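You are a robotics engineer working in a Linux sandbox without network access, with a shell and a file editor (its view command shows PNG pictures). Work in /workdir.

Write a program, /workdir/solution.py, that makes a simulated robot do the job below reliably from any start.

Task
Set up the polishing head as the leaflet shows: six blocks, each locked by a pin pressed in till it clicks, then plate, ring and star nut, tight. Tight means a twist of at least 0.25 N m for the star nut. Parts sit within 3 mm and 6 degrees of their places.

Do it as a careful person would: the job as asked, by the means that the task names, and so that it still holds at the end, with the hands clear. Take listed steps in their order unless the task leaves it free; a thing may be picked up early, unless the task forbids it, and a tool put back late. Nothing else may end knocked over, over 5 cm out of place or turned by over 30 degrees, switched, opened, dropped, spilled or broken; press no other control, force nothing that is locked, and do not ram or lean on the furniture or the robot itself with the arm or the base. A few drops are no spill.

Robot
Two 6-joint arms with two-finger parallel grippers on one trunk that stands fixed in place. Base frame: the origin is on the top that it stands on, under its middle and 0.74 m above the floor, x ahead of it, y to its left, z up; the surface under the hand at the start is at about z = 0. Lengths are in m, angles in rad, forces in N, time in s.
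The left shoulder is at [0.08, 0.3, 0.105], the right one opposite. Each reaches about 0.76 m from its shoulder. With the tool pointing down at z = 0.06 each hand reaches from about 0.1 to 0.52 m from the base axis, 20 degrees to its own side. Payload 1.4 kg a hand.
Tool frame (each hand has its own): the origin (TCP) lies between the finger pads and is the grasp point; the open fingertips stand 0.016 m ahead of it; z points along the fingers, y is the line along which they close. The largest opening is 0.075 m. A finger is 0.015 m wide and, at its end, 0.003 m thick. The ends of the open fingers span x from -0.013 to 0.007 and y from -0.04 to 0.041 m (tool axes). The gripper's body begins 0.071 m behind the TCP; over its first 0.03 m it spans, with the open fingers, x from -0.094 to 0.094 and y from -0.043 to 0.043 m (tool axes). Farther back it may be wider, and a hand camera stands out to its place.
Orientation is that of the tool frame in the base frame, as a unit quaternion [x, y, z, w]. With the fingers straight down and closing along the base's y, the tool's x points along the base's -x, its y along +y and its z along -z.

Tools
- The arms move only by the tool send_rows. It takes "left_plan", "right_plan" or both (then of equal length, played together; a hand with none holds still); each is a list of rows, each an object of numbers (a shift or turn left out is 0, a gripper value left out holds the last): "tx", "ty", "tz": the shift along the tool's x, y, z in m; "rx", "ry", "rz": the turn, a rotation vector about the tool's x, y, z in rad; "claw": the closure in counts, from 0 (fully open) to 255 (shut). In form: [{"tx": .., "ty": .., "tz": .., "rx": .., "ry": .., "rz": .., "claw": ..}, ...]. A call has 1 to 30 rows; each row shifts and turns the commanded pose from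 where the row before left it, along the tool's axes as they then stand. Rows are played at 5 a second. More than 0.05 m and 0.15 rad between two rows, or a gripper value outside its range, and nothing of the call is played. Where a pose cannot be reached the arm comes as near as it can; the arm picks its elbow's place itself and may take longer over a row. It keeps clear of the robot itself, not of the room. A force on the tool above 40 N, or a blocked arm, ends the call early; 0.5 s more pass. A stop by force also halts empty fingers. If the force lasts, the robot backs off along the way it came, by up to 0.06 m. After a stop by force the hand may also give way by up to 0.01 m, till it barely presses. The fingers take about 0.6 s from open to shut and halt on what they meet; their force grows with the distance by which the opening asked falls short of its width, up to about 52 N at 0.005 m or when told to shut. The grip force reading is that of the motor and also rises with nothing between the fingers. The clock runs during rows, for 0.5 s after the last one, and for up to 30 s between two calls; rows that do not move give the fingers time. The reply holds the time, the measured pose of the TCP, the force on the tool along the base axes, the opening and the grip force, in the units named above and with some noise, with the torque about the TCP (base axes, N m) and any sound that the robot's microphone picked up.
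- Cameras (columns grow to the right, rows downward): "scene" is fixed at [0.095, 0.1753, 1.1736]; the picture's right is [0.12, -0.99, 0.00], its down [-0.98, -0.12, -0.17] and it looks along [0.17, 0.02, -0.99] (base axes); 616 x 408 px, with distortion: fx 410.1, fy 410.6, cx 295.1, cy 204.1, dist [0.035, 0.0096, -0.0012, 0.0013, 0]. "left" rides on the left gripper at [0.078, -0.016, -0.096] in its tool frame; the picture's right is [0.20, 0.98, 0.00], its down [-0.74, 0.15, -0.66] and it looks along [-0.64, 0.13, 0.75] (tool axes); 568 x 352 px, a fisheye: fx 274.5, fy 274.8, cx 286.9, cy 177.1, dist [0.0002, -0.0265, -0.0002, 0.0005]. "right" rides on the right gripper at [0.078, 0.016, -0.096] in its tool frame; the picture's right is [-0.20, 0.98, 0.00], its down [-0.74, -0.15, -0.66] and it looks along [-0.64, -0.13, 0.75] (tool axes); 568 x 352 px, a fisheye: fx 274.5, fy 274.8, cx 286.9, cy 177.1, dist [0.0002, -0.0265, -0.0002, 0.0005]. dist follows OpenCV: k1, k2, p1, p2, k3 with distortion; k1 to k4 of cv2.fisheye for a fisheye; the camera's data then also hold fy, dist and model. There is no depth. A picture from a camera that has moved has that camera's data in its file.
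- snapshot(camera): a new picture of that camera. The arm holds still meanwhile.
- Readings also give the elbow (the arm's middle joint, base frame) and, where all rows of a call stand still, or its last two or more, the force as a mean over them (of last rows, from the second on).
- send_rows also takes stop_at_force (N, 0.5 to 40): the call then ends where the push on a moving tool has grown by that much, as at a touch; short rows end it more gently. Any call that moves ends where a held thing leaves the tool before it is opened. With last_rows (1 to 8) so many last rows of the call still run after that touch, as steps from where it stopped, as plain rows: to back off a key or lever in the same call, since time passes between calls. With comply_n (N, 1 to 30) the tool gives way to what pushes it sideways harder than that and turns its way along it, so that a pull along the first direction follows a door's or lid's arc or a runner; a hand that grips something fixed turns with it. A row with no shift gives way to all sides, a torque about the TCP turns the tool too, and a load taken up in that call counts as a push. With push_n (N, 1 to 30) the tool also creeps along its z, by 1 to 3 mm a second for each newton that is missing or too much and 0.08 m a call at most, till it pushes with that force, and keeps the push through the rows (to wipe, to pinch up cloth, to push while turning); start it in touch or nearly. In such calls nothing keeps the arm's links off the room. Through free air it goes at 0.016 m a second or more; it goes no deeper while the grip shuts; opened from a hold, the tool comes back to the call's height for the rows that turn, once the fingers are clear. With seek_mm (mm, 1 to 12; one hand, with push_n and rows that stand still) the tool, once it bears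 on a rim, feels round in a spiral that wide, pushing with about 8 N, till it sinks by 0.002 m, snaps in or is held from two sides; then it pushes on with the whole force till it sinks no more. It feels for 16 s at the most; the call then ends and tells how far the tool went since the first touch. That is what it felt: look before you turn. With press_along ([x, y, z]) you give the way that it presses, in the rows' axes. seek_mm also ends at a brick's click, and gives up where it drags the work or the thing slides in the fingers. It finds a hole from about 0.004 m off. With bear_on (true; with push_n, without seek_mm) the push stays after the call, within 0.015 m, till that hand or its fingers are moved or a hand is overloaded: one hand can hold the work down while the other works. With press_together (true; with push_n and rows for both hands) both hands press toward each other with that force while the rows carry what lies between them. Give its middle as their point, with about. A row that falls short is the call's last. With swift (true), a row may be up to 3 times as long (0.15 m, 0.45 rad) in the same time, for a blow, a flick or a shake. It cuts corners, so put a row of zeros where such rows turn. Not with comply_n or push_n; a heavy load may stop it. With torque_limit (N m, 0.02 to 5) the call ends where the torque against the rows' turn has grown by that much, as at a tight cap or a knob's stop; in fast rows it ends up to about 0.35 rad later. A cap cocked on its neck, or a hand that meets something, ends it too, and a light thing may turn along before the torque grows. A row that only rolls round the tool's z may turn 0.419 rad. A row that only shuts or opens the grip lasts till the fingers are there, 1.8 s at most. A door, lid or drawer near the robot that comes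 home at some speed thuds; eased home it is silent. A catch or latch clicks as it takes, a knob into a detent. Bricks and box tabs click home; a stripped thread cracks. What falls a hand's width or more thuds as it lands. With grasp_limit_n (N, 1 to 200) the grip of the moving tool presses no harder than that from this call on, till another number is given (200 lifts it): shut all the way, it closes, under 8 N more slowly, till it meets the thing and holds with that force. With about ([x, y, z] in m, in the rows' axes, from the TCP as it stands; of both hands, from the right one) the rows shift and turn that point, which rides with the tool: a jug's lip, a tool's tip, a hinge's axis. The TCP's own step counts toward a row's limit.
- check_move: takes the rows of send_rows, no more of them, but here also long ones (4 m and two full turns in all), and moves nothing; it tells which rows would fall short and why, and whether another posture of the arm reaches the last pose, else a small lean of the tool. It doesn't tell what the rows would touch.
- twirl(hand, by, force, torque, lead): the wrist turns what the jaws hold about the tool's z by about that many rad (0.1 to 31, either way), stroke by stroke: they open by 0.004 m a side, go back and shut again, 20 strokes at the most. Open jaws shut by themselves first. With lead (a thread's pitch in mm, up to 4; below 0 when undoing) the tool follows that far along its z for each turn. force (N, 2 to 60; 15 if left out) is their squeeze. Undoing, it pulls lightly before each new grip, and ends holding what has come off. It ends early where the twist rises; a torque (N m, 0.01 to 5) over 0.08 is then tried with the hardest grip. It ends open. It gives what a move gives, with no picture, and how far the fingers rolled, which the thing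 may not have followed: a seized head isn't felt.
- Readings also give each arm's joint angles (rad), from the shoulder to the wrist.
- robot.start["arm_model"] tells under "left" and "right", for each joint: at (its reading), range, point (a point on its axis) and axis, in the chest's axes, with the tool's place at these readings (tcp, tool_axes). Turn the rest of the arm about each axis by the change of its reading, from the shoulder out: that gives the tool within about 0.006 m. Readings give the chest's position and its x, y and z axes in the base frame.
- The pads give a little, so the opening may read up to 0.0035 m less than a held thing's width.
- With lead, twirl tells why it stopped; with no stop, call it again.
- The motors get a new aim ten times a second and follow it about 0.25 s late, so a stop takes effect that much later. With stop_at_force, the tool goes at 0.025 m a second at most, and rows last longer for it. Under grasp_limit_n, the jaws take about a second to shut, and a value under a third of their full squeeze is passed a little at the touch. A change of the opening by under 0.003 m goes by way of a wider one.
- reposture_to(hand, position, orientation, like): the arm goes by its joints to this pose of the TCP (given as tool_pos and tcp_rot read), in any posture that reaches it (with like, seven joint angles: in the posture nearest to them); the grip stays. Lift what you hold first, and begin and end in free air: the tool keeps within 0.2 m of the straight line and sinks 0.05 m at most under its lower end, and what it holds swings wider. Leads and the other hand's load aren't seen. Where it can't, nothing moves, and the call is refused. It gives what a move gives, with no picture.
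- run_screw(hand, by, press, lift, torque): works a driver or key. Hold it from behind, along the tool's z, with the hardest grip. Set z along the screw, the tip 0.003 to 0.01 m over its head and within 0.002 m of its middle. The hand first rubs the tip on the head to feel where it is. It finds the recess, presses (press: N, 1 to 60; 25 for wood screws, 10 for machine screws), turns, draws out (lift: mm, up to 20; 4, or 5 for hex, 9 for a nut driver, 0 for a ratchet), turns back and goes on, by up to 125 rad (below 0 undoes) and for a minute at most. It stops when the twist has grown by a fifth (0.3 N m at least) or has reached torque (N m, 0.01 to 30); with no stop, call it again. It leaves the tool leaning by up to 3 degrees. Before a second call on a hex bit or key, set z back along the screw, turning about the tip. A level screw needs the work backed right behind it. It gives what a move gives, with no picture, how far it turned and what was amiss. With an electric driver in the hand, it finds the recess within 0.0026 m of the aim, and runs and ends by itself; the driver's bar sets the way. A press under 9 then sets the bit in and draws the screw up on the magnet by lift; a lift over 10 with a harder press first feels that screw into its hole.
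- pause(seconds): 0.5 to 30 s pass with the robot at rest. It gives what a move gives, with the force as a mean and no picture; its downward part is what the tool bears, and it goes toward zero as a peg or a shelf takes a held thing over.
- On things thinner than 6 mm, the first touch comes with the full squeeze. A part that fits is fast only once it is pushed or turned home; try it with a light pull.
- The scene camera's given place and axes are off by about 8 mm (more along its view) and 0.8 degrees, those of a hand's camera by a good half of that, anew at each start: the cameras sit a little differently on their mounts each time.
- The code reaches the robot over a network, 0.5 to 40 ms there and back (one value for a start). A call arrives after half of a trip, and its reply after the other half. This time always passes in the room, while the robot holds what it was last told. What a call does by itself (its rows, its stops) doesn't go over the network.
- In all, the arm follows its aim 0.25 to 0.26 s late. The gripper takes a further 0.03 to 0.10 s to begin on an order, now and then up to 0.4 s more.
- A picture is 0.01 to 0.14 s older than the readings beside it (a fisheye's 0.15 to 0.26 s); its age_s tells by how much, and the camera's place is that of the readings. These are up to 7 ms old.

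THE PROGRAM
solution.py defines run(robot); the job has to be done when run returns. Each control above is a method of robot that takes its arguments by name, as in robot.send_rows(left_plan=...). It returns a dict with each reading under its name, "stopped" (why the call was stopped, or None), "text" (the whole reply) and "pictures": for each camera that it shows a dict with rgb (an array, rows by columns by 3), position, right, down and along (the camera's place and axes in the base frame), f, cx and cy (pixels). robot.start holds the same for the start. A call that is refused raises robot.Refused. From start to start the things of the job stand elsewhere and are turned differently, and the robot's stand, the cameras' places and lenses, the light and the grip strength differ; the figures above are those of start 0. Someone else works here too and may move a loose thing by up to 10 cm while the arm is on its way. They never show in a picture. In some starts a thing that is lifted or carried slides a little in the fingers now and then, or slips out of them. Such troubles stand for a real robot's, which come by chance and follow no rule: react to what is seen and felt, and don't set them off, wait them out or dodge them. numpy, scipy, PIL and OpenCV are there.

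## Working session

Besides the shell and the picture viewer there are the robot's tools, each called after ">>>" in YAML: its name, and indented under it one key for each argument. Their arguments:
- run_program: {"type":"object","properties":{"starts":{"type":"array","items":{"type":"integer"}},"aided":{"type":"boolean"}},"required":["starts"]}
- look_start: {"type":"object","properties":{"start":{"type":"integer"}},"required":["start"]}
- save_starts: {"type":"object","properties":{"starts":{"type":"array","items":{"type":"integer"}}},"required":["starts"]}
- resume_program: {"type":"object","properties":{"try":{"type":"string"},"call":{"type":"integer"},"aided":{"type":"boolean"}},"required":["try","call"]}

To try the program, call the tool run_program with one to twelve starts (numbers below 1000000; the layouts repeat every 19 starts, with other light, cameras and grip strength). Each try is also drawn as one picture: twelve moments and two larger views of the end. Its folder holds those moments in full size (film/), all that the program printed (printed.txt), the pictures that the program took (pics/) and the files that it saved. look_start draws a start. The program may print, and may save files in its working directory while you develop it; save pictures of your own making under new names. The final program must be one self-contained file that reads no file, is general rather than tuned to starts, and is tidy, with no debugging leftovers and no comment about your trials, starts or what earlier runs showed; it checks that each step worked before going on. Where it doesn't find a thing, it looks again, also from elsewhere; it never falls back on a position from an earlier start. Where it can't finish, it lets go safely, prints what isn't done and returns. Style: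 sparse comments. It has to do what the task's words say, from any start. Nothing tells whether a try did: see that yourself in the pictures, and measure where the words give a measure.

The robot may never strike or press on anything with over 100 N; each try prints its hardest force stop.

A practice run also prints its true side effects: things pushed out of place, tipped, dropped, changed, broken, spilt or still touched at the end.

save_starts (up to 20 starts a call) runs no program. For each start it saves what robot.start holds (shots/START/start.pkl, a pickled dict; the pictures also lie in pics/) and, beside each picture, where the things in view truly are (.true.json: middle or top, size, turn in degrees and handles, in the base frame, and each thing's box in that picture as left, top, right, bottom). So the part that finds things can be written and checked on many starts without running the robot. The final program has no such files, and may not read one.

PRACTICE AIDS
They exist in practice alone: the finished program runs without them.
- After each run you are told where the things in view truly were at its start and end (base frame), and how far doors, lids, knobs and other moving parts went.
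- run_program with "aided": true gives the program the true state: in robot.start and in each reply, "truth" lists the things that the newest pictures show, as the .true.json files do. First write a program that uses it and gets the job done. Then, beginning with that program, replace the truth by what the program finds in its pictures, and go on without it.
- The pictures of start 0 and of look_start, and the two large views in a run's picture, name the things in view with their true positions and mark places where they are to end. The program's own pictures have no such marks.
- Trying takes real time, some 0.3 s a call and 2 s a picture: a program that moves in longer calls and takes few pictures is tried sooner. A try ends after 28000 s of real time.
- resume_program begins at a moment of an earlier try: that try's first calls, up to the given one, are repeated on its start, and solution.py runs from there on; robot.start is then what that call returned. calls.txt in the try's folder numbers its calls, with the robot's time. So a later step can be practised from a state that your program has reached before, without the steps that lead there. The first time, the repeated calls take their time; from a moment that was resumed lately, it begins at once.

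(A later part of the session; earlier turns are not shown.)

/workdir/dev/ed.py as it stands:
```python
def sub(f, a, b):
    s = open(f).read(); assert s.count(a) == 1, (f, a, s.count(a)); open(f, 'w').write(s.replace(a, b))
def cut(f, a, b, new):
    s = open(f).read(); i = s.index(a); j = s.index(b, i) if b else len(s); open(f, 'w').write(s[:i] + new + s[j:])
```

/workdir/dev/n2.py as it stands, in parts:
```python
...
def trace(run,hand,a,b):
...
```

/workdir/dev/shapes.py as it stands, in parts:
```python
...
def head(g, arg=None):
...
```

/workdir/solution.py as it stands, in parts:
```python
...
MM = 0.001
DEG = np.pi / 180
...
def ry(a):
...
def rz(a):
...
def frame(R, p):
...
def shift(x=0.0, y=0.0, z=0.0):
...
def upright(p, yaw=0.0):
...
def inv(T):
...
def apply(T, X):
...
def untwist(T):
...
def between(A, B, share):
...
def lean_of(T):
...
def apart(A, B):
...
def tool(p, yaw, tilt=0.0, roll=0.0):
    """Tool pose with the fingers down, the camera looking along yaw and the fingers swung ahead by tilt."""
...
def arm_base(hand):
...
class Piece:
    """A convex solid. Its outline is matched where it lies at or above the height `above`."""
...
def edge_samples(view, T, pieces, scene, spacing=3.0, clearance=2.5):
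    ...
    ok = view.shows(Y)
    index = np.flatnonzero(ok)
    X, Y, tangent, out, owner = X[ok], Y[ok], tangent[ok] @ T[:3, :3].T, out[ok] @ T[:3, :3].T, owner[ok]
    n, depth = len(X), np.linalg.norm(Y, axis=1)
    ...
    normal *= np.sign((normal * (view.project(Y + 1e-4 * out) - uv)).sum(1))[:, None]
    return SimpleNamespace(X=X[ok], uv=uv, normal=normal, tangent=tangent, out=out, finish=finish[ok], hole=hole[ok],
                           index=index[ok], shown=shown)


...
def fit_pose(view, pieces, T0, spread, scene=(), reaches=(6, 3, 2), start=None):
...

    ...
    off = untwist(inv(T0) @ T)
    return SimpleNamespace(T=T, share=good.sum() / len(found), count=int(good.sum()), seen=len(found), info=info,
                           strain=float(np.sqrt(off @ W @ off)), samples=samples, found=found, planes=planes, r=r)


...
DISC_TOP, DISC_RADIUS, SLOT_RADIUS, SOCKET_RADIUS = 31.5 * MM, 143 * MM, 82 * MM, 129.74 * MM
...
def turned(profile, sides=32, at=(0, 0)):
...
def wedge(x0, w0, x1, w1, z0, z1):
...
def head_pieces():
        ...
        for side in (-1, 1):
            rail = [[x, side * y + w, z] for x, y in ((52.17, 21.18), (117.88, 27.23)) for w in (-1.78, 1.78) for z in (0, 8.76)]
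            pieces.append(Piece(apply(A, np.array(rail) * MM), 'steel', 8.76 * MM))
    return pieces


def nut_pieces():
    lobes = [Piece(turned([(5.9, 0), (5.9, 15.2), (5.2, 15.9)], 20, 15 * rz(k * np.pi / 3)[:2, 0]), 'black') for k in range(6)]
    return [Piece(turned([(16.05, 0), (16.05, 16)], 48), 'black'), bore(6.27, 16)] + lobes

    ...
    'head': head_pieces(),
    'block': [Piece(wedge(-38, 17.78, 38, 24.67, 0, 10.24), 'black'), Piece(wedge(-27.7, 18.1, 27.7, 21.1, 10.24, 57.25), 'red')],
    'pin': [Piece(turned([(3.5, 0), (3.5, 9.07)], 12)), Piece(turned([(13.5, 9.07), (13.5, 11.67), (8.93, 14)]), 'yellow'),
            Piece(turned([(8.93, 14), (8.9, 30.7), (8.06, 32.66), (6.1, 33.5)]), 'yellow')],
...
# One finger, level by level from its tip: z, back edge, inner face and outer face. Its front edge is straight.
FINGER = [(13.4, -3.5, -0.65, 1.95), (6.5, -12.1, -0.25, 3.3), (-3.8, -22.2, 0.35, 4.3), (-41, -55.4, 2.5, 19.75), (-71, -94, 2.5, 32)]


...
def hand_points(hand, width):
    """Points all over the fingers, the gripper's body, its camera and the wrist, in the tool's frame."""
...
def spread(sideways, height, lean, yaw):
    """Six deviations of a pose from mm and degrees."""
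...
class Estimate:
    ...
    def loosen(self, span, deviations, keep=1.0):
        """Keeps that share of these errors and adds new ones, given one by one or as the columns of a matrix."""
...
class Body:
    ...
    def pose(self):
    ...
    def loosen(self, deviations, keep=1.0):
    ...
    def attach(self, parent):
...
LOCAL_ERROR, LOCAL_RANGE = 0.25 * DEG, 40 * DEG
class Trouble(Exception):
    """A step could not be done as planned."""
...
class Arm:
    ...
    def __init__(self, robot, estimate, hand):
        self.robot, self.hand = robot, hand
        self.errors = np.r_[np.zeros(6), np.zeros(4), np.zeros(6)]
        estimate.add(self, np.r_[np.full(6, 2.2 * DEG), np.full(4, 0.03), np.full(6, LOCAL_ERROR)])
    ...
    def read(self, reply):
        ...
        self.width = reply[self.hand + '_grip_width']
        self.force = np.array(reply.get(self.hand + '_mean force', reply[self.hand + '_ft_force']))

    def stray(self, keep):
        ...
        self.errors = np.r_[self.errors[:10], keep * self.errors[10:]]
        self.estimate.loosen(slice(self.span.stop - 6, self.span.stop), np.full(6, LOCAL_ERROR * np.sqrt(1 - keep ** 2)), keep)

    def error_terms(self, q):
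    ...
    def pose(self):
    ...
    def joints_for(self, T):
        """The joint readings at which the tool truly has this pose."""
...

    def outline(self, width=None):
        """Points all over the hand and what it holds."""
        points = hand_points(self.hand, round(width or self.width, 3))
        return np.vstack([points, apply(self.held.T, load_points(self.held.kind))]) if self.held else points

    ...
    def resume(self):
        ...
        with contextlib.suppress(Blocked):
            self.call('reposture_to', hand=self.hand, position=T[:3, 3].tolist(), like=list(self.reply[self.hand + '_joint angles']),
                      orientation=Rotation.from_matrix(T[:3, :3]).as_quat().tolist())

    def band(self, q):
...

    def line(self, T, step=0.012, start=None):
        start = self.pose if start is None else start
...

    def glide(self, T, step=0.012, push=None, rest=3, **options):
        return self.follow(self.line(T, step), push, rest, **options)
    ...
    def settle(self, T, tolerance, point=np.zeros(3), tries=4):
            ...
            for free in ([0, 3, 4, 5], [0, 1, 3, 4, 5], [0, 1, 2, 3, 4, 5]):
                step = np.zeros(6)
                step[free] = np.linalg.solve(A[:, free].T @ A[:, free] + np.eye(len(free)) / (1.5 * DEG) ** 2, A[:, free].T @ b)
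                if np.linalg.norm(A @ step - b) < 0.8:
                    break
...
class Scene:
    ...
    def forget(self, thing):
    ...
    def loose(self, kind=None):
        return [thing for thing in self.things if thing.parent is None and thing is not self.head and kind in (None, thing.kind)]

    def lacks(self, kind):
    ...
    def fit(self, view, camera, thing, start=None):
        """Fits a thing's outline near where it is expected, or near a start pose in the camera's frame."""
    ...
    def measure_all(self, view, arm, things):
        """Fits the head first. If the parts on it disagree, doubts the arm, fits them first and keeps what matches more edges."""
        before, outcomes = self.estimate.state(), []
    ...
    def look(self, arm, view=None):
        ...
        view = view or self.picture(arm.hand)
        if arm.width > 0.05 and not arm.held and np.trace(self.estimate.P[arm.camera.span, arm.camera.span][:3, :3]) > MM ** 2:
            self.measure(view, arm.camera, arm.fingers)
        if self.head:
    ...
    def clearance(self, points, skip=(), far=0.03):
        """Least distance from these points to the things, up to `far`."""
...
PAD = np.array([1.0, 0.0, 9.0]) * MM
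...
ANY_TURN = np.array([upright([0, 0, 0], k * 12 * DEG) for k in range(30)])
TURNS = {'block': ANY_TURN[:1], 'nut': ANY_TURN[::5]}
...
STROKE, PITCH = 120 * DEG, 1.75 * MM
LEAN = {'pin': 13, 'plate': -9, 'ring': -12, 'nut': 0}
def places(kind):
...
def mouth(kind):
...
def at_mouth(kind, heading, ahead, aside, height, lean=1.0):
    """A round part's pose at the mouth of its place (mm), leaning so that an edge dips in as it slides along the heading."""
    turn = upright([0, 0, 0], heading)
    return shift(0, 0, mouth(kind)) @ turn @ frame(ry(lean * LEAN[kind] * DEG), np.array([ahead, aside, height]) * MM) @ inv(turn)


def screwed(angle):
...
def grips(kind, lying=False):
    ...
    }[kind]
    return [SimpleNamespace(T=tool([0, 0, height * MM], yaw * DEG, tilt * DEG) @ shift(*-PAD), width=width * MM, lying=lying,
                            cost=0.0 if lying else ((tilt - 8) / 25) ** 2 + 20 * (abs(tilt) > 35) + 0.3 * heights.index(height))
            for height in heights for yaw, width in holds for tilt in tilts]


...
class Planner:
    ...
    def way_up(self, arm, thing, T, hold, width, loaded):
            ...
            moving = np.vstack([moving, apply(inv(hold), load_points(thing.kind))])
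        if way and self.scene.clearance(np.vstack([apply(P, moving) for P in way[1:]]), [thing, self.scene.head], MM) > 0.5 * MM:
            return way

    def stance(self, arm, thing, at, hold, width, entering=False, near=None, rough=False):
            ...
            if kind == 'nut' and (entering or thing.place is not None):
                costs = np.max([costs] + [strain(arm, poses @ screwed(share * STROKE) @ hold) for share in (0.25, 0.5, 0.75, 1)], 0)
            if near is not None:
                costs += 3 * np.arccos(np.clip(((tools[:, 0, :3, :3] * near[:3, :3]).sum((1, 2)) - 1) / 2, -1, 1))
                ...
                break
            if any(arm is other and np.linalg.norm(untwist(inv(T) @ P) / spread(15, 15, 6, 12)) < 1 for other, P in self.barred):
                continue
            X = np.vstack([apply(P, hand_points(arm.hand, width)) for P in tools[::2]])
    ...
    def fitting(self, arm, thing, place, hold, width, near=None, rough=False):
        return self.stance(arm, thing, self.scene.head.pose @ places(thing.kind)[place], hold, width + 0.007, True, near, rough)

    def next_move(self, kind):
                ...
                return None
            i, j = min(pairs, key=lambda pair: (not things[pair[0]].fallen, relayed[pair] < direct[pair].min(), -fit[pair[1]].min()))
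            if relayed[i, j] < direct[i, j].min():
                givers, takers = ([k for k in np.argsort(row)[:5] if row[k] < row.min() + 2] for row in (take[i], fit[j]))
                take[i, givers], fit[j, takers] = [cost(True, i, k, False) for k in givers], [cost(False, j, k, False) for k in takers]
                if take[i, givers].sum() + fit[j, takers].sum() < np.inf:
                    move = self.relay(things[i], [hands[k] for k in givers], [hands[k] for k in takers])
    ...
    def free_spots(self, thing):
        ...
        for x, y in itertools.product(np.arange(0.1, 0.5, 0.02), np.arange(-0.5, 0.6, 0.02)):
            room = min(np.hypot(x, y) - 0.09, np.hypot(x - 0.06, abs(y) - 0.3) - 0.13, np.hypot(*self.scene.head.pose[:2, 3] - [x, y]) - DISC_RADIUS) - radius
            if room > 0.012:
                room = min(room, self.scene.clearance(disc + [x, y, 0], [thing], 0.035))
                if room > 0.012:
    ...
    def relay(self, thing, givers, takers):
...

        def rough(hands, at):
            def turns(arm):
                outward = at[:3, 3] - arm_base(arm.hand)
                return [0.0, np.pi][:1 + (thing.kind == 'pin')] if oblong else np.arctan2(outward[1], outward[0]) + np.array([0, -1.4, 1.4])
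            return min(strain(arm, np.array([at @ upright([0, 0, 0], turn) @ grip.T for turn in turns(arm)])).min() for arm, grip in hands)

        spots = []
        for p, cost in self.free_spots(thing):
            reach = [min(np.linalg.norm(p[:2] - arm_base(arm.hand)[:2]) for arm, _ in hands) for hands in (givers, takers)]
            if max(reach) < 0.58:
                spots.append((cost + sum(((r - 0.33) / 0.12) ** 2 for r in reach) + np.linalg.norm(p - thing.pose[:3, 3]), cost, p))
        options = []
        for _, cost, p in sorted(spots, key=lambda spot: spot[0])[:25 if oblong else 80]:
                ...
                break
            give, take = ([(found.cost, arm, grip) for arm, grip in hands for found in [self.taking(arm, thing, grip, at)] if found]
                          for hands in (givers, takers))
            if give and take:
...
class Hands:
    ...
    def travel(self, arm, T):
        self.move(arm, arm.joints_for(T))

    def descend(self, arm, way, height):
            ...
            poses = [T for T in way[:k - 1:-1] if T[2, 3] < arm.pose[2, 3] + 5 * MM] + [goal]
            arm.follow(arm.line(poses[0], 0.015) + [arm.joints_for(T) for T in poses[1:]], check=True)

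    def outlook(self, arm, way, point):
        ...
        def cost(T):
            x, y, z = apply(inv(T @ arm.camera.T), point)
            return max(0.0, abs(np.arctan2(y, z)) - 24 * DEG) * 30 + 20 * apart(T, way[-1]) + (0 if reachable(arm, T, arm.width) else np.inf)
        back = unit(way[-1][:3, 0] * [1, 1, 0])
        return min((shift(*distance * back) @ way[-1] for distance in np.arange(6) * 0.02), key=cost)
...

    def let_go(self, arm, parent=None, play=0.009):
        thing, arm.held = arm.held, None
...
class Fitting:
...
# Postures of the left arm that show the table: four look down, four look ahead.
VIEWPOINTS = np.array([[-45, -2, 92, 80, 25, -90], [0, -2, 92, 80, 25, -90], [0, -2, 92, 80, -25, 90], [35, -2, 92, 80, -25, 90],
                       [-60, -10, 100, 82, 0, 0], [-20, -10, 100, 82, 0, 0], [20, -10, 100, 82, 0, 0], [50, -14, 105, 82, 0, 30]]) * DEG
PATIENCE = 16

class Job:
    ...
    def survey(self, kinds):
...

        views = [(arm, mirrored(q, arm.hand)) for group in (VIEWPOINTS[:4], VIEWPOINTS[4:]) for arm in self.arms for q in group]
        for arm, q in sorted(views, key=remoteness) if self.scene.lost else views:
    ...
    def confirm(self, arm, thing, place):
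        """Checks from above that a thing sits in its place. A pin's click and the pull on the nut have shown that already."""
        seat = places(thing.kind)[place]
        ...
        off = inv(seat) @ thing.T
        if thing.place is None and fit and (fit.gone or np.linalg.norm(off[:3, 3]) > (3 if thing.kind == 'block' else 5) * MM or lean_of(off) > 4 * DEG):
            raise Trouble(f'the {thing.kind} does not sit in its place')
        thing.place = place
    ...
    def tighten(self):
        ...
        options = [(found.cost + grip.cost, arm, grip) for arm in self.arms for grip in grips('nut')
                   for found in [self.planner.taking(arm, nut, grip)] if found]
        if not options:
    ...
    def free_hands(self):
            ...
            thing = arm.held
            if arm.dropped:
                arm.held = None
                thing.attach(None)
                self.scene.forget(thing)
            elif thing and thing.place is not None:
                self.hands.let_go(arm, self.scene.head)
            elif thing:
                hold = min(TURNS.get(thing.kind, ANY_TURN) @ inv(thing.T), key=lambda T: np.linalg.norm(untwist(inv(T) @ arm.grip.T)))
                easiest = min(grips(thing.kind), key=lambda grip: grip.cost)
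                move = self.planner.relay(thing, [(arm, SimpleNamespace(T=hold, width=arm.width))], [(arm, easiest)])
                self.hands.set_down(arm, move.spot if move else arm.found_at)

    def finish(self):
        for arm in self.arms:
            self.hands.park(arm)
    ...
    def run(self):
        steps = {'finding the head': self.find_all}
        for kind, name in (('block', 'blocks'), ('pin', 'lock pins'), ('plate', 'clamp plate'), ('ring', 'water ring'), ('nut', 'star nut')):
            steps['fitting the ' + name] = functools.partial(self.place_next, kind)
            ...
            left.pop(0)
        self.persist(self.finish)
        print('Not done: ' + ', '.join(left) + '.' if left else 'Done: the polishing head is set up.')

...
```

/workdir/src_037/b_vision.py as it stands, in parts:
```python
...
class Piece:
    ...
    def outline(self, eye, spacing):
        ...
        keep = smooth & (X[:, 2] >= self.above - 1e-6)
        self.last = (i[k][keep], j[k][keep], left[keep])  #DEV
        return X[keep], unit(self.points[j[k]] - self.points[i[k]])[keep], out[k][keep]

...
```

```bash
cd /workdir && python3 - <<'EOF'
exec(open('dev/ed.py').read())
b,c,e,f,g,h,i,j,k=[f'src/{n}.py' for n in 'b_vision c_shapes e_arm f_scene g_plan h_find i_job j_fit k_run'.split()]
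sub(b,"        self.last = (i[k][keep], j[k][keep], left[keep])  #DEV\n","")
sub(b,"    index = np.flatnonzero(ok)\n","")
sub(b,"""    return SimpleNamespace(X=X[ok], uv=uv, normal=normal, tangent=tangent, out=out, finish=finish[ok], hole=hole[ok],
                           index=index[ok], shown=shown)""","""    return SimpleNamespace(X=X[ok], uv=uv, normal=normal, tangent=tangent, out=out, finish=finish[ok])""")
sub(b,"""    return SimpleNamespace(T=T, share=good.sum() / len(found), count=int(good.sum()), seen=len(found), info=info,
                           strain=float(np.sqrt(off @ W @ off)), samples=samples, found=found, planes=planes, r=r)""",
"""    return SimpleNamespace(T=T, share=good.sum() / len(found), count=int(good.sum()), seen=len(found), info=info,
                           samples=samples, found=found, r=r,  #DEV
                           strain=float(np.sqrt(off @ W @ off)))""")
sub(c,"""            rail = [[x, side * y + w, z] for x, y in ((52.17, 21.18), (117.88, 27.23)) for w in (-1.78, 1.78) for z in (0, 8.76)]
""","""            rail = [[x, side * y + w, z] for x, y in ((52.17, 21.18), (117.88, 27.23))
                    for w in (-1.78, 1.78) for z in (0, 8.76)]
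""")
sub(c,"""    lobes = [Piece(turned([(5.9, 0), (5.9, 15.2), (5.2, 15.9)], 20, 15 * rz(k * np.pi / 3)[:2, 0]), 'black') for k in range(6)]
""","""    lobe = [(5.9, 0), (5.9, 15.2), (5.2, 15.9)]
    lobes = [Piece(turned(lobe, 20, 15 * rz(k * np.pi / 3)[:2, 0]), 'black') for k in range(6)]
""")
sub(c,"""0, 10.24), 'black'), Piece(wedge(-27.7""","""0, 10.24), 'black'),
              Piece(wedge(-27.7""")
sub(c,"""(-3.8, -22.2, 0.35, 4.3), (-41,""","""(-3.8, -22.2, 0.35, 4.3),
          (-41,""")
sub(e,"""        self.estimate.loosen(slice(self.span.stop - 6, self.span.stop), np.full(6, LOCAL_ERROR * np.sqrt(1 - keep ** 2)), keep)
""","""        local = slice(self.span.stop - 6, self.span.stop)
        self.estimate.loosen(local, np.full(6, LOCAL_ERROR * np.sqrt(1 - keep ** 2)), keep)
""")
sub(e,"self.errors = np.r_[np.zeros(6), np.zeros(4), np.zeros(6)]","self.errors = np.zeros(16)")
sub(e,"""reply[self.hand + '_ft_force']))\n""","""reply[self.hand + '_ft_force']))  #DEV\n""")
sub(e,"""position=T[:3, 3].tolist(), like=list(self.reply[self.hand + '_joint angles']),
                      orientation=Rotation.from_matrix(T[:3, :3]).as_quat().tolist())""","""position=T[:3, 3].tolist(),
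                      orientation=Rotation.from_matrix(T[:3, :3]).as_quat().tolist(),
                      like=list(self.reply[self.hand + '_joint angles']))""")
sub(e,"""                step = np.zeros(6)
                step[free] = np.linalg.solve(A[:, free].T @ A[:, free] + np.eye(len(free)) / (1.5 * DEG) ** 2, A[:, free].T @ b)
""","""                step, B = np.zeros(6), A[:, free]
                step[free] = np.linalg.solve(B.T @ B + np.eye(len(free)) / (1.5 * DEG) ** 2, B.T @ b)
""")
cut(e,"    def line(self, T","    def glide(","""    def line(self, T, step):
        start = self.pose
        size = untwist(inv(start) @ T)
        n = int(max(np.linalg.norm(size[:3]) / step, np.linalg.norm(size[3:]) / (5 * step))) + 1
        return [self.reach(between(start, T, k / n)) for k in range(1, n + 1)]

""")
sub(e,"""    def outline(self, width=None):
        \"\"\"Points all over the hand and what it holds.\"\"\"
        points = hand_points(self.hand, round(width or self.width, 3))
""","""    def reach(self, T):
        q = self.joints_for(T)
        if np.isnan(q).any():
            raise Trouble(f'the {self.hand} arm cannot reach that far')
        return q

    def outline(self):
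        \"\"\"Points all over the hand and what it holds.\"\"\"
        points = hand_points(self.hand, round(self.width, 3))
""")
sub(f,"""        return [thing for thing in self.things if thing.parent is None and thing is not self.head and kind in (None, thing.kind)]""",
"""        return [thing for thing in self.things
                if thing.parent is None and thing is not self.head and kind in (None, thing.kind)]""")
sub(f,'"""Fits the head first. If the parts on it disagree, doubts the arm, fits them first and keeps what matches more edges."""',
      '"""Fits the head first. If the parts on it disagree, tries them first and keeps what matches more edges."""')
sub(f,"""        if arm.width > 0.05 and not arm.held and np.trace(self.estimate.P[arm.camera.span, arm.camera.span][:3, :3]) > MM ** 2:
""","""        mount_unsure = np.trace(self.estimate.P[arm.camera.span, arm.camera.span][:3, :3]) > MM ** 2
        if mount_unsure and arm.width > 0.05 and not arm.held:
""")
sub(g,"""    turn = upright([0, 0, 0], heading)
    return shift(0, 0, mouth(kind)) @ turn @ frame(ry(lean * LEAN[kind] * DEG), np.array([ahead, aside, height]) * MM) @ inv(turn)
""","""    turn = upright([0, 0, 0], heading)
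    step = frame(ry(lean * LEAN[kind] * DEG), np.array([ahead, aside, height]) * MM)
    return shift(0, 0, mouth(kind)) @ turn @ step @ inv(turn)
""")
sub(g,"""    return [SimpleNamespace(T=tool([0, 0, height * MM], yaw * DEG, tilt * DEG) @ shift(*-PAD), width=width * MM, lying=lying,
                            cost=0.0 if lying else ((tilt - 8) / 25) ** 2 + 20 * (abs(tilt) > 35) + 0.3 * heights.index(height))
            for height in heights for yaw, width in holds for tilt in tilts]
""","""    return [SimpleNamespace(T=tool([0, 0, height * MM], yaw * DEG, tilt * DEG) @ shift(*-PAD), width=width * MM, lying=lying,
                            cost=0.0 if lying else ((tilt - 8) / 25) ** 2 + 20 * (abs(tilt) > 35) + 0.3 * rank)
            for rank, height in enumerate(heights) for yaw, width in holds for tilt in tilts]
""")
sub(g,"""        if way and self.scene.clearance(np.vstack([apply(P, moving) for P in way[1:]]), [thing, self.scene.head], MM) > 0.5 * MM:
            return way
""","""        swept = way and np.vstack([apply(P, moving) for P in way[1:]])
        return way if way and self.scene.clearance(swept, [thing, self.scene.head], MM) > 0.5 * MM else None

    def is_barred(self, arm, T):
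        \"\"\"Whether this arm has had trouble at about that pose.\"\"\"
        alike = spread(15, 15, 6, 12)
        return any(arm is other and np.linalg.norm(untwist(inv(T) @ P) / alike) < 1 for other, P in self.barred)
""")
sub(g,"""            if any(arm is other and np.linalg.norm(untwist(inv(T) @ P) / spread(15, 15, 6, 12)) < 1 for other, P in self.barred):
""","""            if self.is_barred(arm, T):
""")
sub(g,"""                costs = np.max([costs] + [strain(arm, poses @ screwed(share * STROKE) @ hold) for share in (0.25, 0.5, 0.75, 1)], 0)
""","""                for share in (0.25, 0.5, 0.75, 1):
                    costs = np.maximum(costs, strain(arm, poses @ screwed(share * STROKE) @ hold))
""")
sub(g,"""        return self.stance(arm, thing, self.scene.head.pose @ places(thing.kind)[place], hold, width + 0.007, True, near, rough)
""","""        at = self.scene.head.pose @ places(thing.kind)[place]
        return self.stance(arm, thing, at, hold, width + 0.007, True, near, rough)
""")
sub(g,"""            i, j = min(pairs, key=lambda pair: (not things[pair[0]].fallen, relayed[pair] < direct[pair].min(), -fit[pair[1]].min()))
            if relayed[i, j] < direct[i, j].min():
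""","""            by_relay = relayed < direct.min(2)
            i, j = min(pairs, key=lambda pair: (not things[pair[0]].fallen, by_relay[pair], -fit[pair[1]].min()))
            if by_relay[i, j]:
""")
sub(g,"""                take[i, givers], fit[j, takers] = [cost(True, i, k, False) for k in givers], [cost(False, j, k, False) for k in takers]
""","""                take[i, givers] = [cost(True, i, k, False) for k in givers]
                fit[j, takers] = [cost(False, j, k, False) for k in takers]
""")
sub(g,"""            room = min(np.hypot(x, y) - 0.09, np.hypot(x - 0.06, abs(y) - 0.3) - 0.13, np.hypot(*self.scene.head.pose[:2, 3] - [x, y]) - DISC_RADIUS) - radius
""","""            room = min(np.hypot(x, y) - 0.09, np.hypot(x - 0.06, abs(y) - 0.3) - 0.13,
                       np.hypot(*self.scene.head.pose[:2, 3] - [x, y]) - DISC_RADIUS) - radius
""")
cut(g,"        def rough(hands, at):","        spots = []","""        def rough(hands, at):
            costs = []
            for arm, grip in hands:
                x, y, _ = at[:3, 3] - arm_base(arm.hand)
                turns = [0.0, np.pi][:1 + (thing.kind == 'pin')] if oblong else np.arctan2(y, x) + np.array([0, -1.4, 1.4])
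                costs.append(strain(arm, np.array([at @ upright([0, 0, 0], turn) @ grip.T for turn in turns])).min())
            return min(costs)

""")
sub(g,"""                spots.append((cost + sum(((r - 0.33) / 0.12) ** 2 for r in reach) + np.linalg.norm(p - thing.pose[:3, 3]), cost, p))
""","""                stretch = sum(((r - 0.33) / 0.12) ** 2 for r in reach)
                spots.append((cost + stretch + np.linalg.norm(p - thing.pose[:3, 3]), cost, p))
""")
sub(g,"""            give, take = ([(found.cost, arm, grip) for arm, grip in hands for found in [self.taking(arm, thing, grip, at)] if found]
""","""            give, take = ([(found.cost, arm, grip) for arm, grip in hands if (found := self.taking(arm, thing, grip, at))]
""")
sub(i,"""            x, y, z = apply(inv(T @ arm.camera.T), point)
            return max(0.0, abs(np.arctan2(y, z)) - 24 * DEG) * 30 + 20 * apart(T, way[-1]) + (0 if reachable(arm, T, arm.width) else np.inf)
""","""            off_axis = abs(np.arctan2(*apply(inv(T @ arm.camera.T), point)[1:]))
            return 30 * max(0.0, off_axis - 24 * DEG) + 20 * apart(T, way[-1]) if reachable(arm, T, arm.width) else np.inf

""")
sub(i,"self.move(arm, arm.joints_for(T))","self.move(arm, arm.reach(T))")
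sub(i,"[arm.joints_for(T) for T in poses[1:]]","[arm.reach(T) for T in poses[1:]]")
sub(i,"""    def let_go(self""","""    def abandon(self, arm):
        \"\"\"Lowers what the hand holds, right where it is, till it bears on something, and lets go.\"\"\"
        height = apply(arm.pose, arm.outline())[:, 2].min()
        arm.glide(shift(0, 0, -height) @ arm.pose, 0.005, np.zeros(6), stop_at_force=20)
        self.let_go(arm)

    def let_go(self""")
cut(k,"VIEWPOINTS = ","PATIENCE","""VIEWPOINTS = np.array([[[-45, -2, 92, 80, 25, -90], [0, -2, 92, 80, 25, -90],
                        [0, -2, 92, 80, -25, 90], [35, -2, 92, 80, -25, 90]],
                       [[-60, -10, 100, 82, 0, 0], [-20, -10, 100, 82, 0, 0],
                        [20, -10, 100, 82, 0, 0], [50, -14, 105, 82, 0, 30]]]) * DEG
NAMES = {'block': 'blocks', 'pin': 'lock pins', 'plate': 'clamp plate', 'ring': 'water ring', 'nut': 'star nut'}
""".replace('NAMES','PARTS'))
sub(k,"for group in (VIEWPOINTS[:4], VIEWPOINTS[4:])","for group in VIEWPOINTS")
sub(k,"for kind, name in (('block', 'blocks'), ('pin', 'lock pins'), ('plate', 'clamp plate'), ('ring', 'water ring'), ('nut', 'star nut')):","for kind, name in PARTS.items():")
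sub(k,'''"""Checks from above that a thing sits in its place. A pin's click and the pull on the nut have shown that already."""''','''"""Checks from above that a thing sits in its place. For a pin its click has shown that, for the nut the pull."""''')
sub(k,"""        if thing.place is None and fit and (fit.gone or np.linalg.norm(off[:3, 3]) > (3 if thing.kind == 'block' else 5) * MM or lean_of(off) > 4 * DEG):
""","""        askew = np.linalg.norm(off[:3, 3]) > (3 if thing.kind == 'block' else 5) * MM or lean_of(off) > 4 * DEG
        if thing.place is None and fit and (fit.gone or askew):
""")
sub(k,"""                   for found in [self.planner.taking(arm, nut, grip)] if found]""","""                   if (found := self.planner.taking(arm, nut, grip))]""")
cut(k,"            if arm.dropped:\n                arm.held = None","                easiest","""            if thing and thing.place is not None:
                self.hands.let_go(arm, self.scene.head)
            elif arm.dropped:
                arm.held = None
                thing.attach(None)
                self.scene.forget(thing)
            elif thing:
                holds = TURNS.get(thing.kind, ANY_TURN) @ inv(thing.T)
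                hold = min(holds, key=lambda T: np.linalg.norm(untwist(inv(T) @ arm.grip.T)))
""")
sub(k,"""        self.persist(self.finish)
""","""        if not self.persist(self.finish):
            for arm in self.arms:
                with contextlib.suppress(Trouble):
                    if arm.held:
                        self.hands.abandon(arm)
                    self.hands.go(arm)
""")
EOF
python3 build.py && awk 'length>125{print FNR": "length": "$0}' solution.py; grep -n "\.line(\|outline(" solution.py | head -20; sed -n '/^class Job/,$p' solution.py
```

```text
1903 lines
250:    def outline(self, eye, spacing):
297:    parts = [piece.outline(eye, spacing / view.f[0]) for piece in shown]
666:    def outline(self):
758:        return self.follow(self.line(T, step), push, rest, **options)
1263:        moving = arm.outline()
1424:        lowest = apply(arm.pose, arm.outline())[:, 2].min()
1469:            arm.follow(arm.line(poses[0], 0.015) + [arm.reach(T) for T in poses[1:]], check=True)
1554:        height = apply(arm.pose, arm.outline())[:, 2].min()
class Job:
    def __init__(self, robot):
        self.scene = Scene(robot)
        self.hands, self.calibrated = Hands(self.scene), set()
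        self.planner, self.arms = self.hands.planner, list(self.scene.arms.values())
        for arm in self.arms:
            arm.resume()

    def calibrate(self, arm):
        """Looks at the head in three postures, which shows how the arm and its camera truly stand."""
        self.calibrated.add(arm)
        outward = (self.scene.head.pose[:3, 3] - arm_base(arm.hand))[:2]
        x, y = arm_base(arm.hand)[:2] + min(np.linalg.norm(outward) - 0.04, 0.36) * unit(outward)
        for turn, height, tilt in ((0, 0.2, 0.2), (0.7, 0.16, 0.2), (-0.7, 0.16, 0.1)):
            self.hands.travel(arm, tool([x, y, height], np.arctan2(outward[1], outward[0]) + turn, tilt))
            self.scene.look(arm)

    def survey(self, kinds):
        """Looks from one viewpoint after another till none of these kinds is missing."""
        def remoteness(view):
            arm, q = view
            camera = fk(q, arm.hand) @ arm.camera.T
            middle = camera[:3, 3] - camera[:3, 2] * camera[2, 3] / camera[2, 2]
            return np.linalg.norm(middle - self.scene.lost[-1]) + 0.1 * (arm not in self.hands.busy)

        views = [(arm, mirrored(q, arm.hand)) for group in VIEWPOINTS for arm in self.arms for q in group]
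        for arm, q in sorted(views, key=remoteness) if self.scene.lost else views:
            if not any(self.scene.lacks(kind) for kind in kinds):
                break
            if self.scene.head and arm not in self.calibrated:
                self.calibrate(arm)
            self.hands.move(arm, q)
            review(self.scene, arm)
        self.scene.lost.clear()

    def find_all(self):
        self.survey(WANTED)
        for arm in self.arms:
            if self.scene.head and arm not in self.calibrated:
                self.calibrate(arm)
        return self.scene.head is not None

    def place_next(self, kind):
        """Moves one more thing of that kind; true once all of them are in their places."""
        if self.scene.lost or not any(thing.kind == kind and thing.place is None for thing in self.scene.things):
            self.survey([other for other in WANTED if other != 'holder'])
        move = self.planner.next_move(kind)
        if move is None:
            self.planner.barred.clear()
            for thing in self.scene.loose(kind):
                self.scene.forget(thing)
            raise Trouble(f'no {kind} is found that can be put in place')
        self.hands.take(move.arm, move.thing, move.grip)
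        if move.spot is not None:
            self.hands.set_down(move.arm, move.spot)
        else:
            self.insert(move.arm, move.place)
            self.hands.let_go(move.arm, self.scene.head)
            self.confirm(move.arm, move.thing, move.place)
        return sum(thing.kind == kind and thing.place is not None for thing in self.scene.things) == WANTED[kind]

    def insert(self, arm, place):
        """Tries to fit the held thing, a little to either side if need be, and then with the hand turned another way."""
        kind, arm.snapped = arm.held.kind, False
        for _ in range(3):
            try:
                if any(Fitting(self.hands, arm, place).run(aside) for aside in (0, 0, 1.5, -1.5)):
                    return
            except Blocked as trouble:
                if kind == 'pin' and arm.snapped:
                    return
                print(f'Trouble: {trouble}.')
            self.planner.barred.append(self.hands.tried)
        raise Trouble(f'the {kind} does not go in')

    def confirm(self, arm, thing, place):
        """Checks from above that a thing sits in its place. For a pin its click has shown that, for the nut the pull."""
        seat = places(thing.kind)[place]
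        if thing.kind in ('pin', 'nut'):
            thing.place = place
        self.hands.go(arm)
        thing.loosen(spread(1, 1, 2, 2))
        fit = self.scene.look(arm).get(thing)
        off = inv(seat) @ thing.T
        askew = np.linalg.norm(off[:3, 3]) > (3 if thing.kind == 'block' else 5) * MM or lean_of(off) > 4 * DEG
        if thing.place is None and fit and (fit.gone or askew):
            raise Trouble(f'the {thing.kind} does not sit in its place')
        thing.place = place
        if thing.kind != 'nut':
            thing.put(seat, spread(0.5, 0.3, 0.3, 0.7), self.scene.head)

    def tighten(self):
        nut = next(thing for thing in self.scene.things if thing.kind == 'nut')
        options = [(found.cost + grip.cost, arm, grip) for arm in self.arms for grip in grips('nut')
                   if (found := self.planner.taking(arm, nut, grip))]
        if not options:
            self.planner.barred.clear()
            raise Trouble('no room to turn the nut')
        _, arm, grip = min(options, key=lambda option: option[0])
        self.hands.take(arm, nut, grip)
        tight = Tightening(self.hands, arm, nut, grip).run()
        self.hands.let_go(arm, self.scene.head, 0.02)
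        return tight

    def free_hands(self):
        """Gets rid of what a hand still holds, without dropping it."""
        for arm in self.arms:
            thing = arm.held
            if thing and thing.place is not None:
                self.hands.let_go(arm, self.scene.head)
            elif arm.dropped:
                arm.held = None
                thing.attach(None)
                self.scene.forget(thing)
            elif thing:
                holds = TURNS.get(thing.kind, ANY_TURN) @ inv(thing.T)
                hold = min(holds, key=lambda T: np.linalg.norm(untwist(inv(T) @ arm.grip.T)))
                easiest = min(grips(thing.kind), key=lambda grip: grip.cost)
                move = self.planner.relay(thing, [(arm, SimpleNamespace(T=hold, width=arm.width))], [(arm, easiest)])
                self.hands.set_down(arm, move.spot if move else arm.found_at)

    def finish(self):
        for arm in self.arms:
            self.hands.park(arm)
        return True

    def persist(self, step):
        """Repeats a step till it reports that it is through, getting over troubles on the way."""
        troubles = 0
        for _ in range(4 * PATIENCE):
            try:
                self.free_hands()
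                if step():
                    return True
            except Trouble as trouble:
                print(f'Trouble: {trouble}.')
                if self.hands.tried:
                    self.planner.barred.append(self.hands.tried)
                troubles += 1
                if troubles == PATIENCE:
                    break
            self.hands.tried = None
        return False

    def run(self):
        steps = {'finding the head': self.find_all}
        for kind, name in PARTS.items():
            steps['fitting the ' + name] = functools.partial(self.place_next, kind)
        steps['tightening the star nut'] = self.tighten
        left = list(steps)
        while left and self.persist(steps[left[0]]):
            left.pop(0)
        if not self.persist(self.finish):
            for arm in self.arms:
                with contextlib.suppress(Trouble):
                    if arm.held:
                        self.hands.abandon(arm)
                    self.hands.go(arm)
        print('Not done: ' + ', '.join(left) + '.' if left else 'Done: the polishing head is set up.')


def run(robot):
    Job(robot).run()
```

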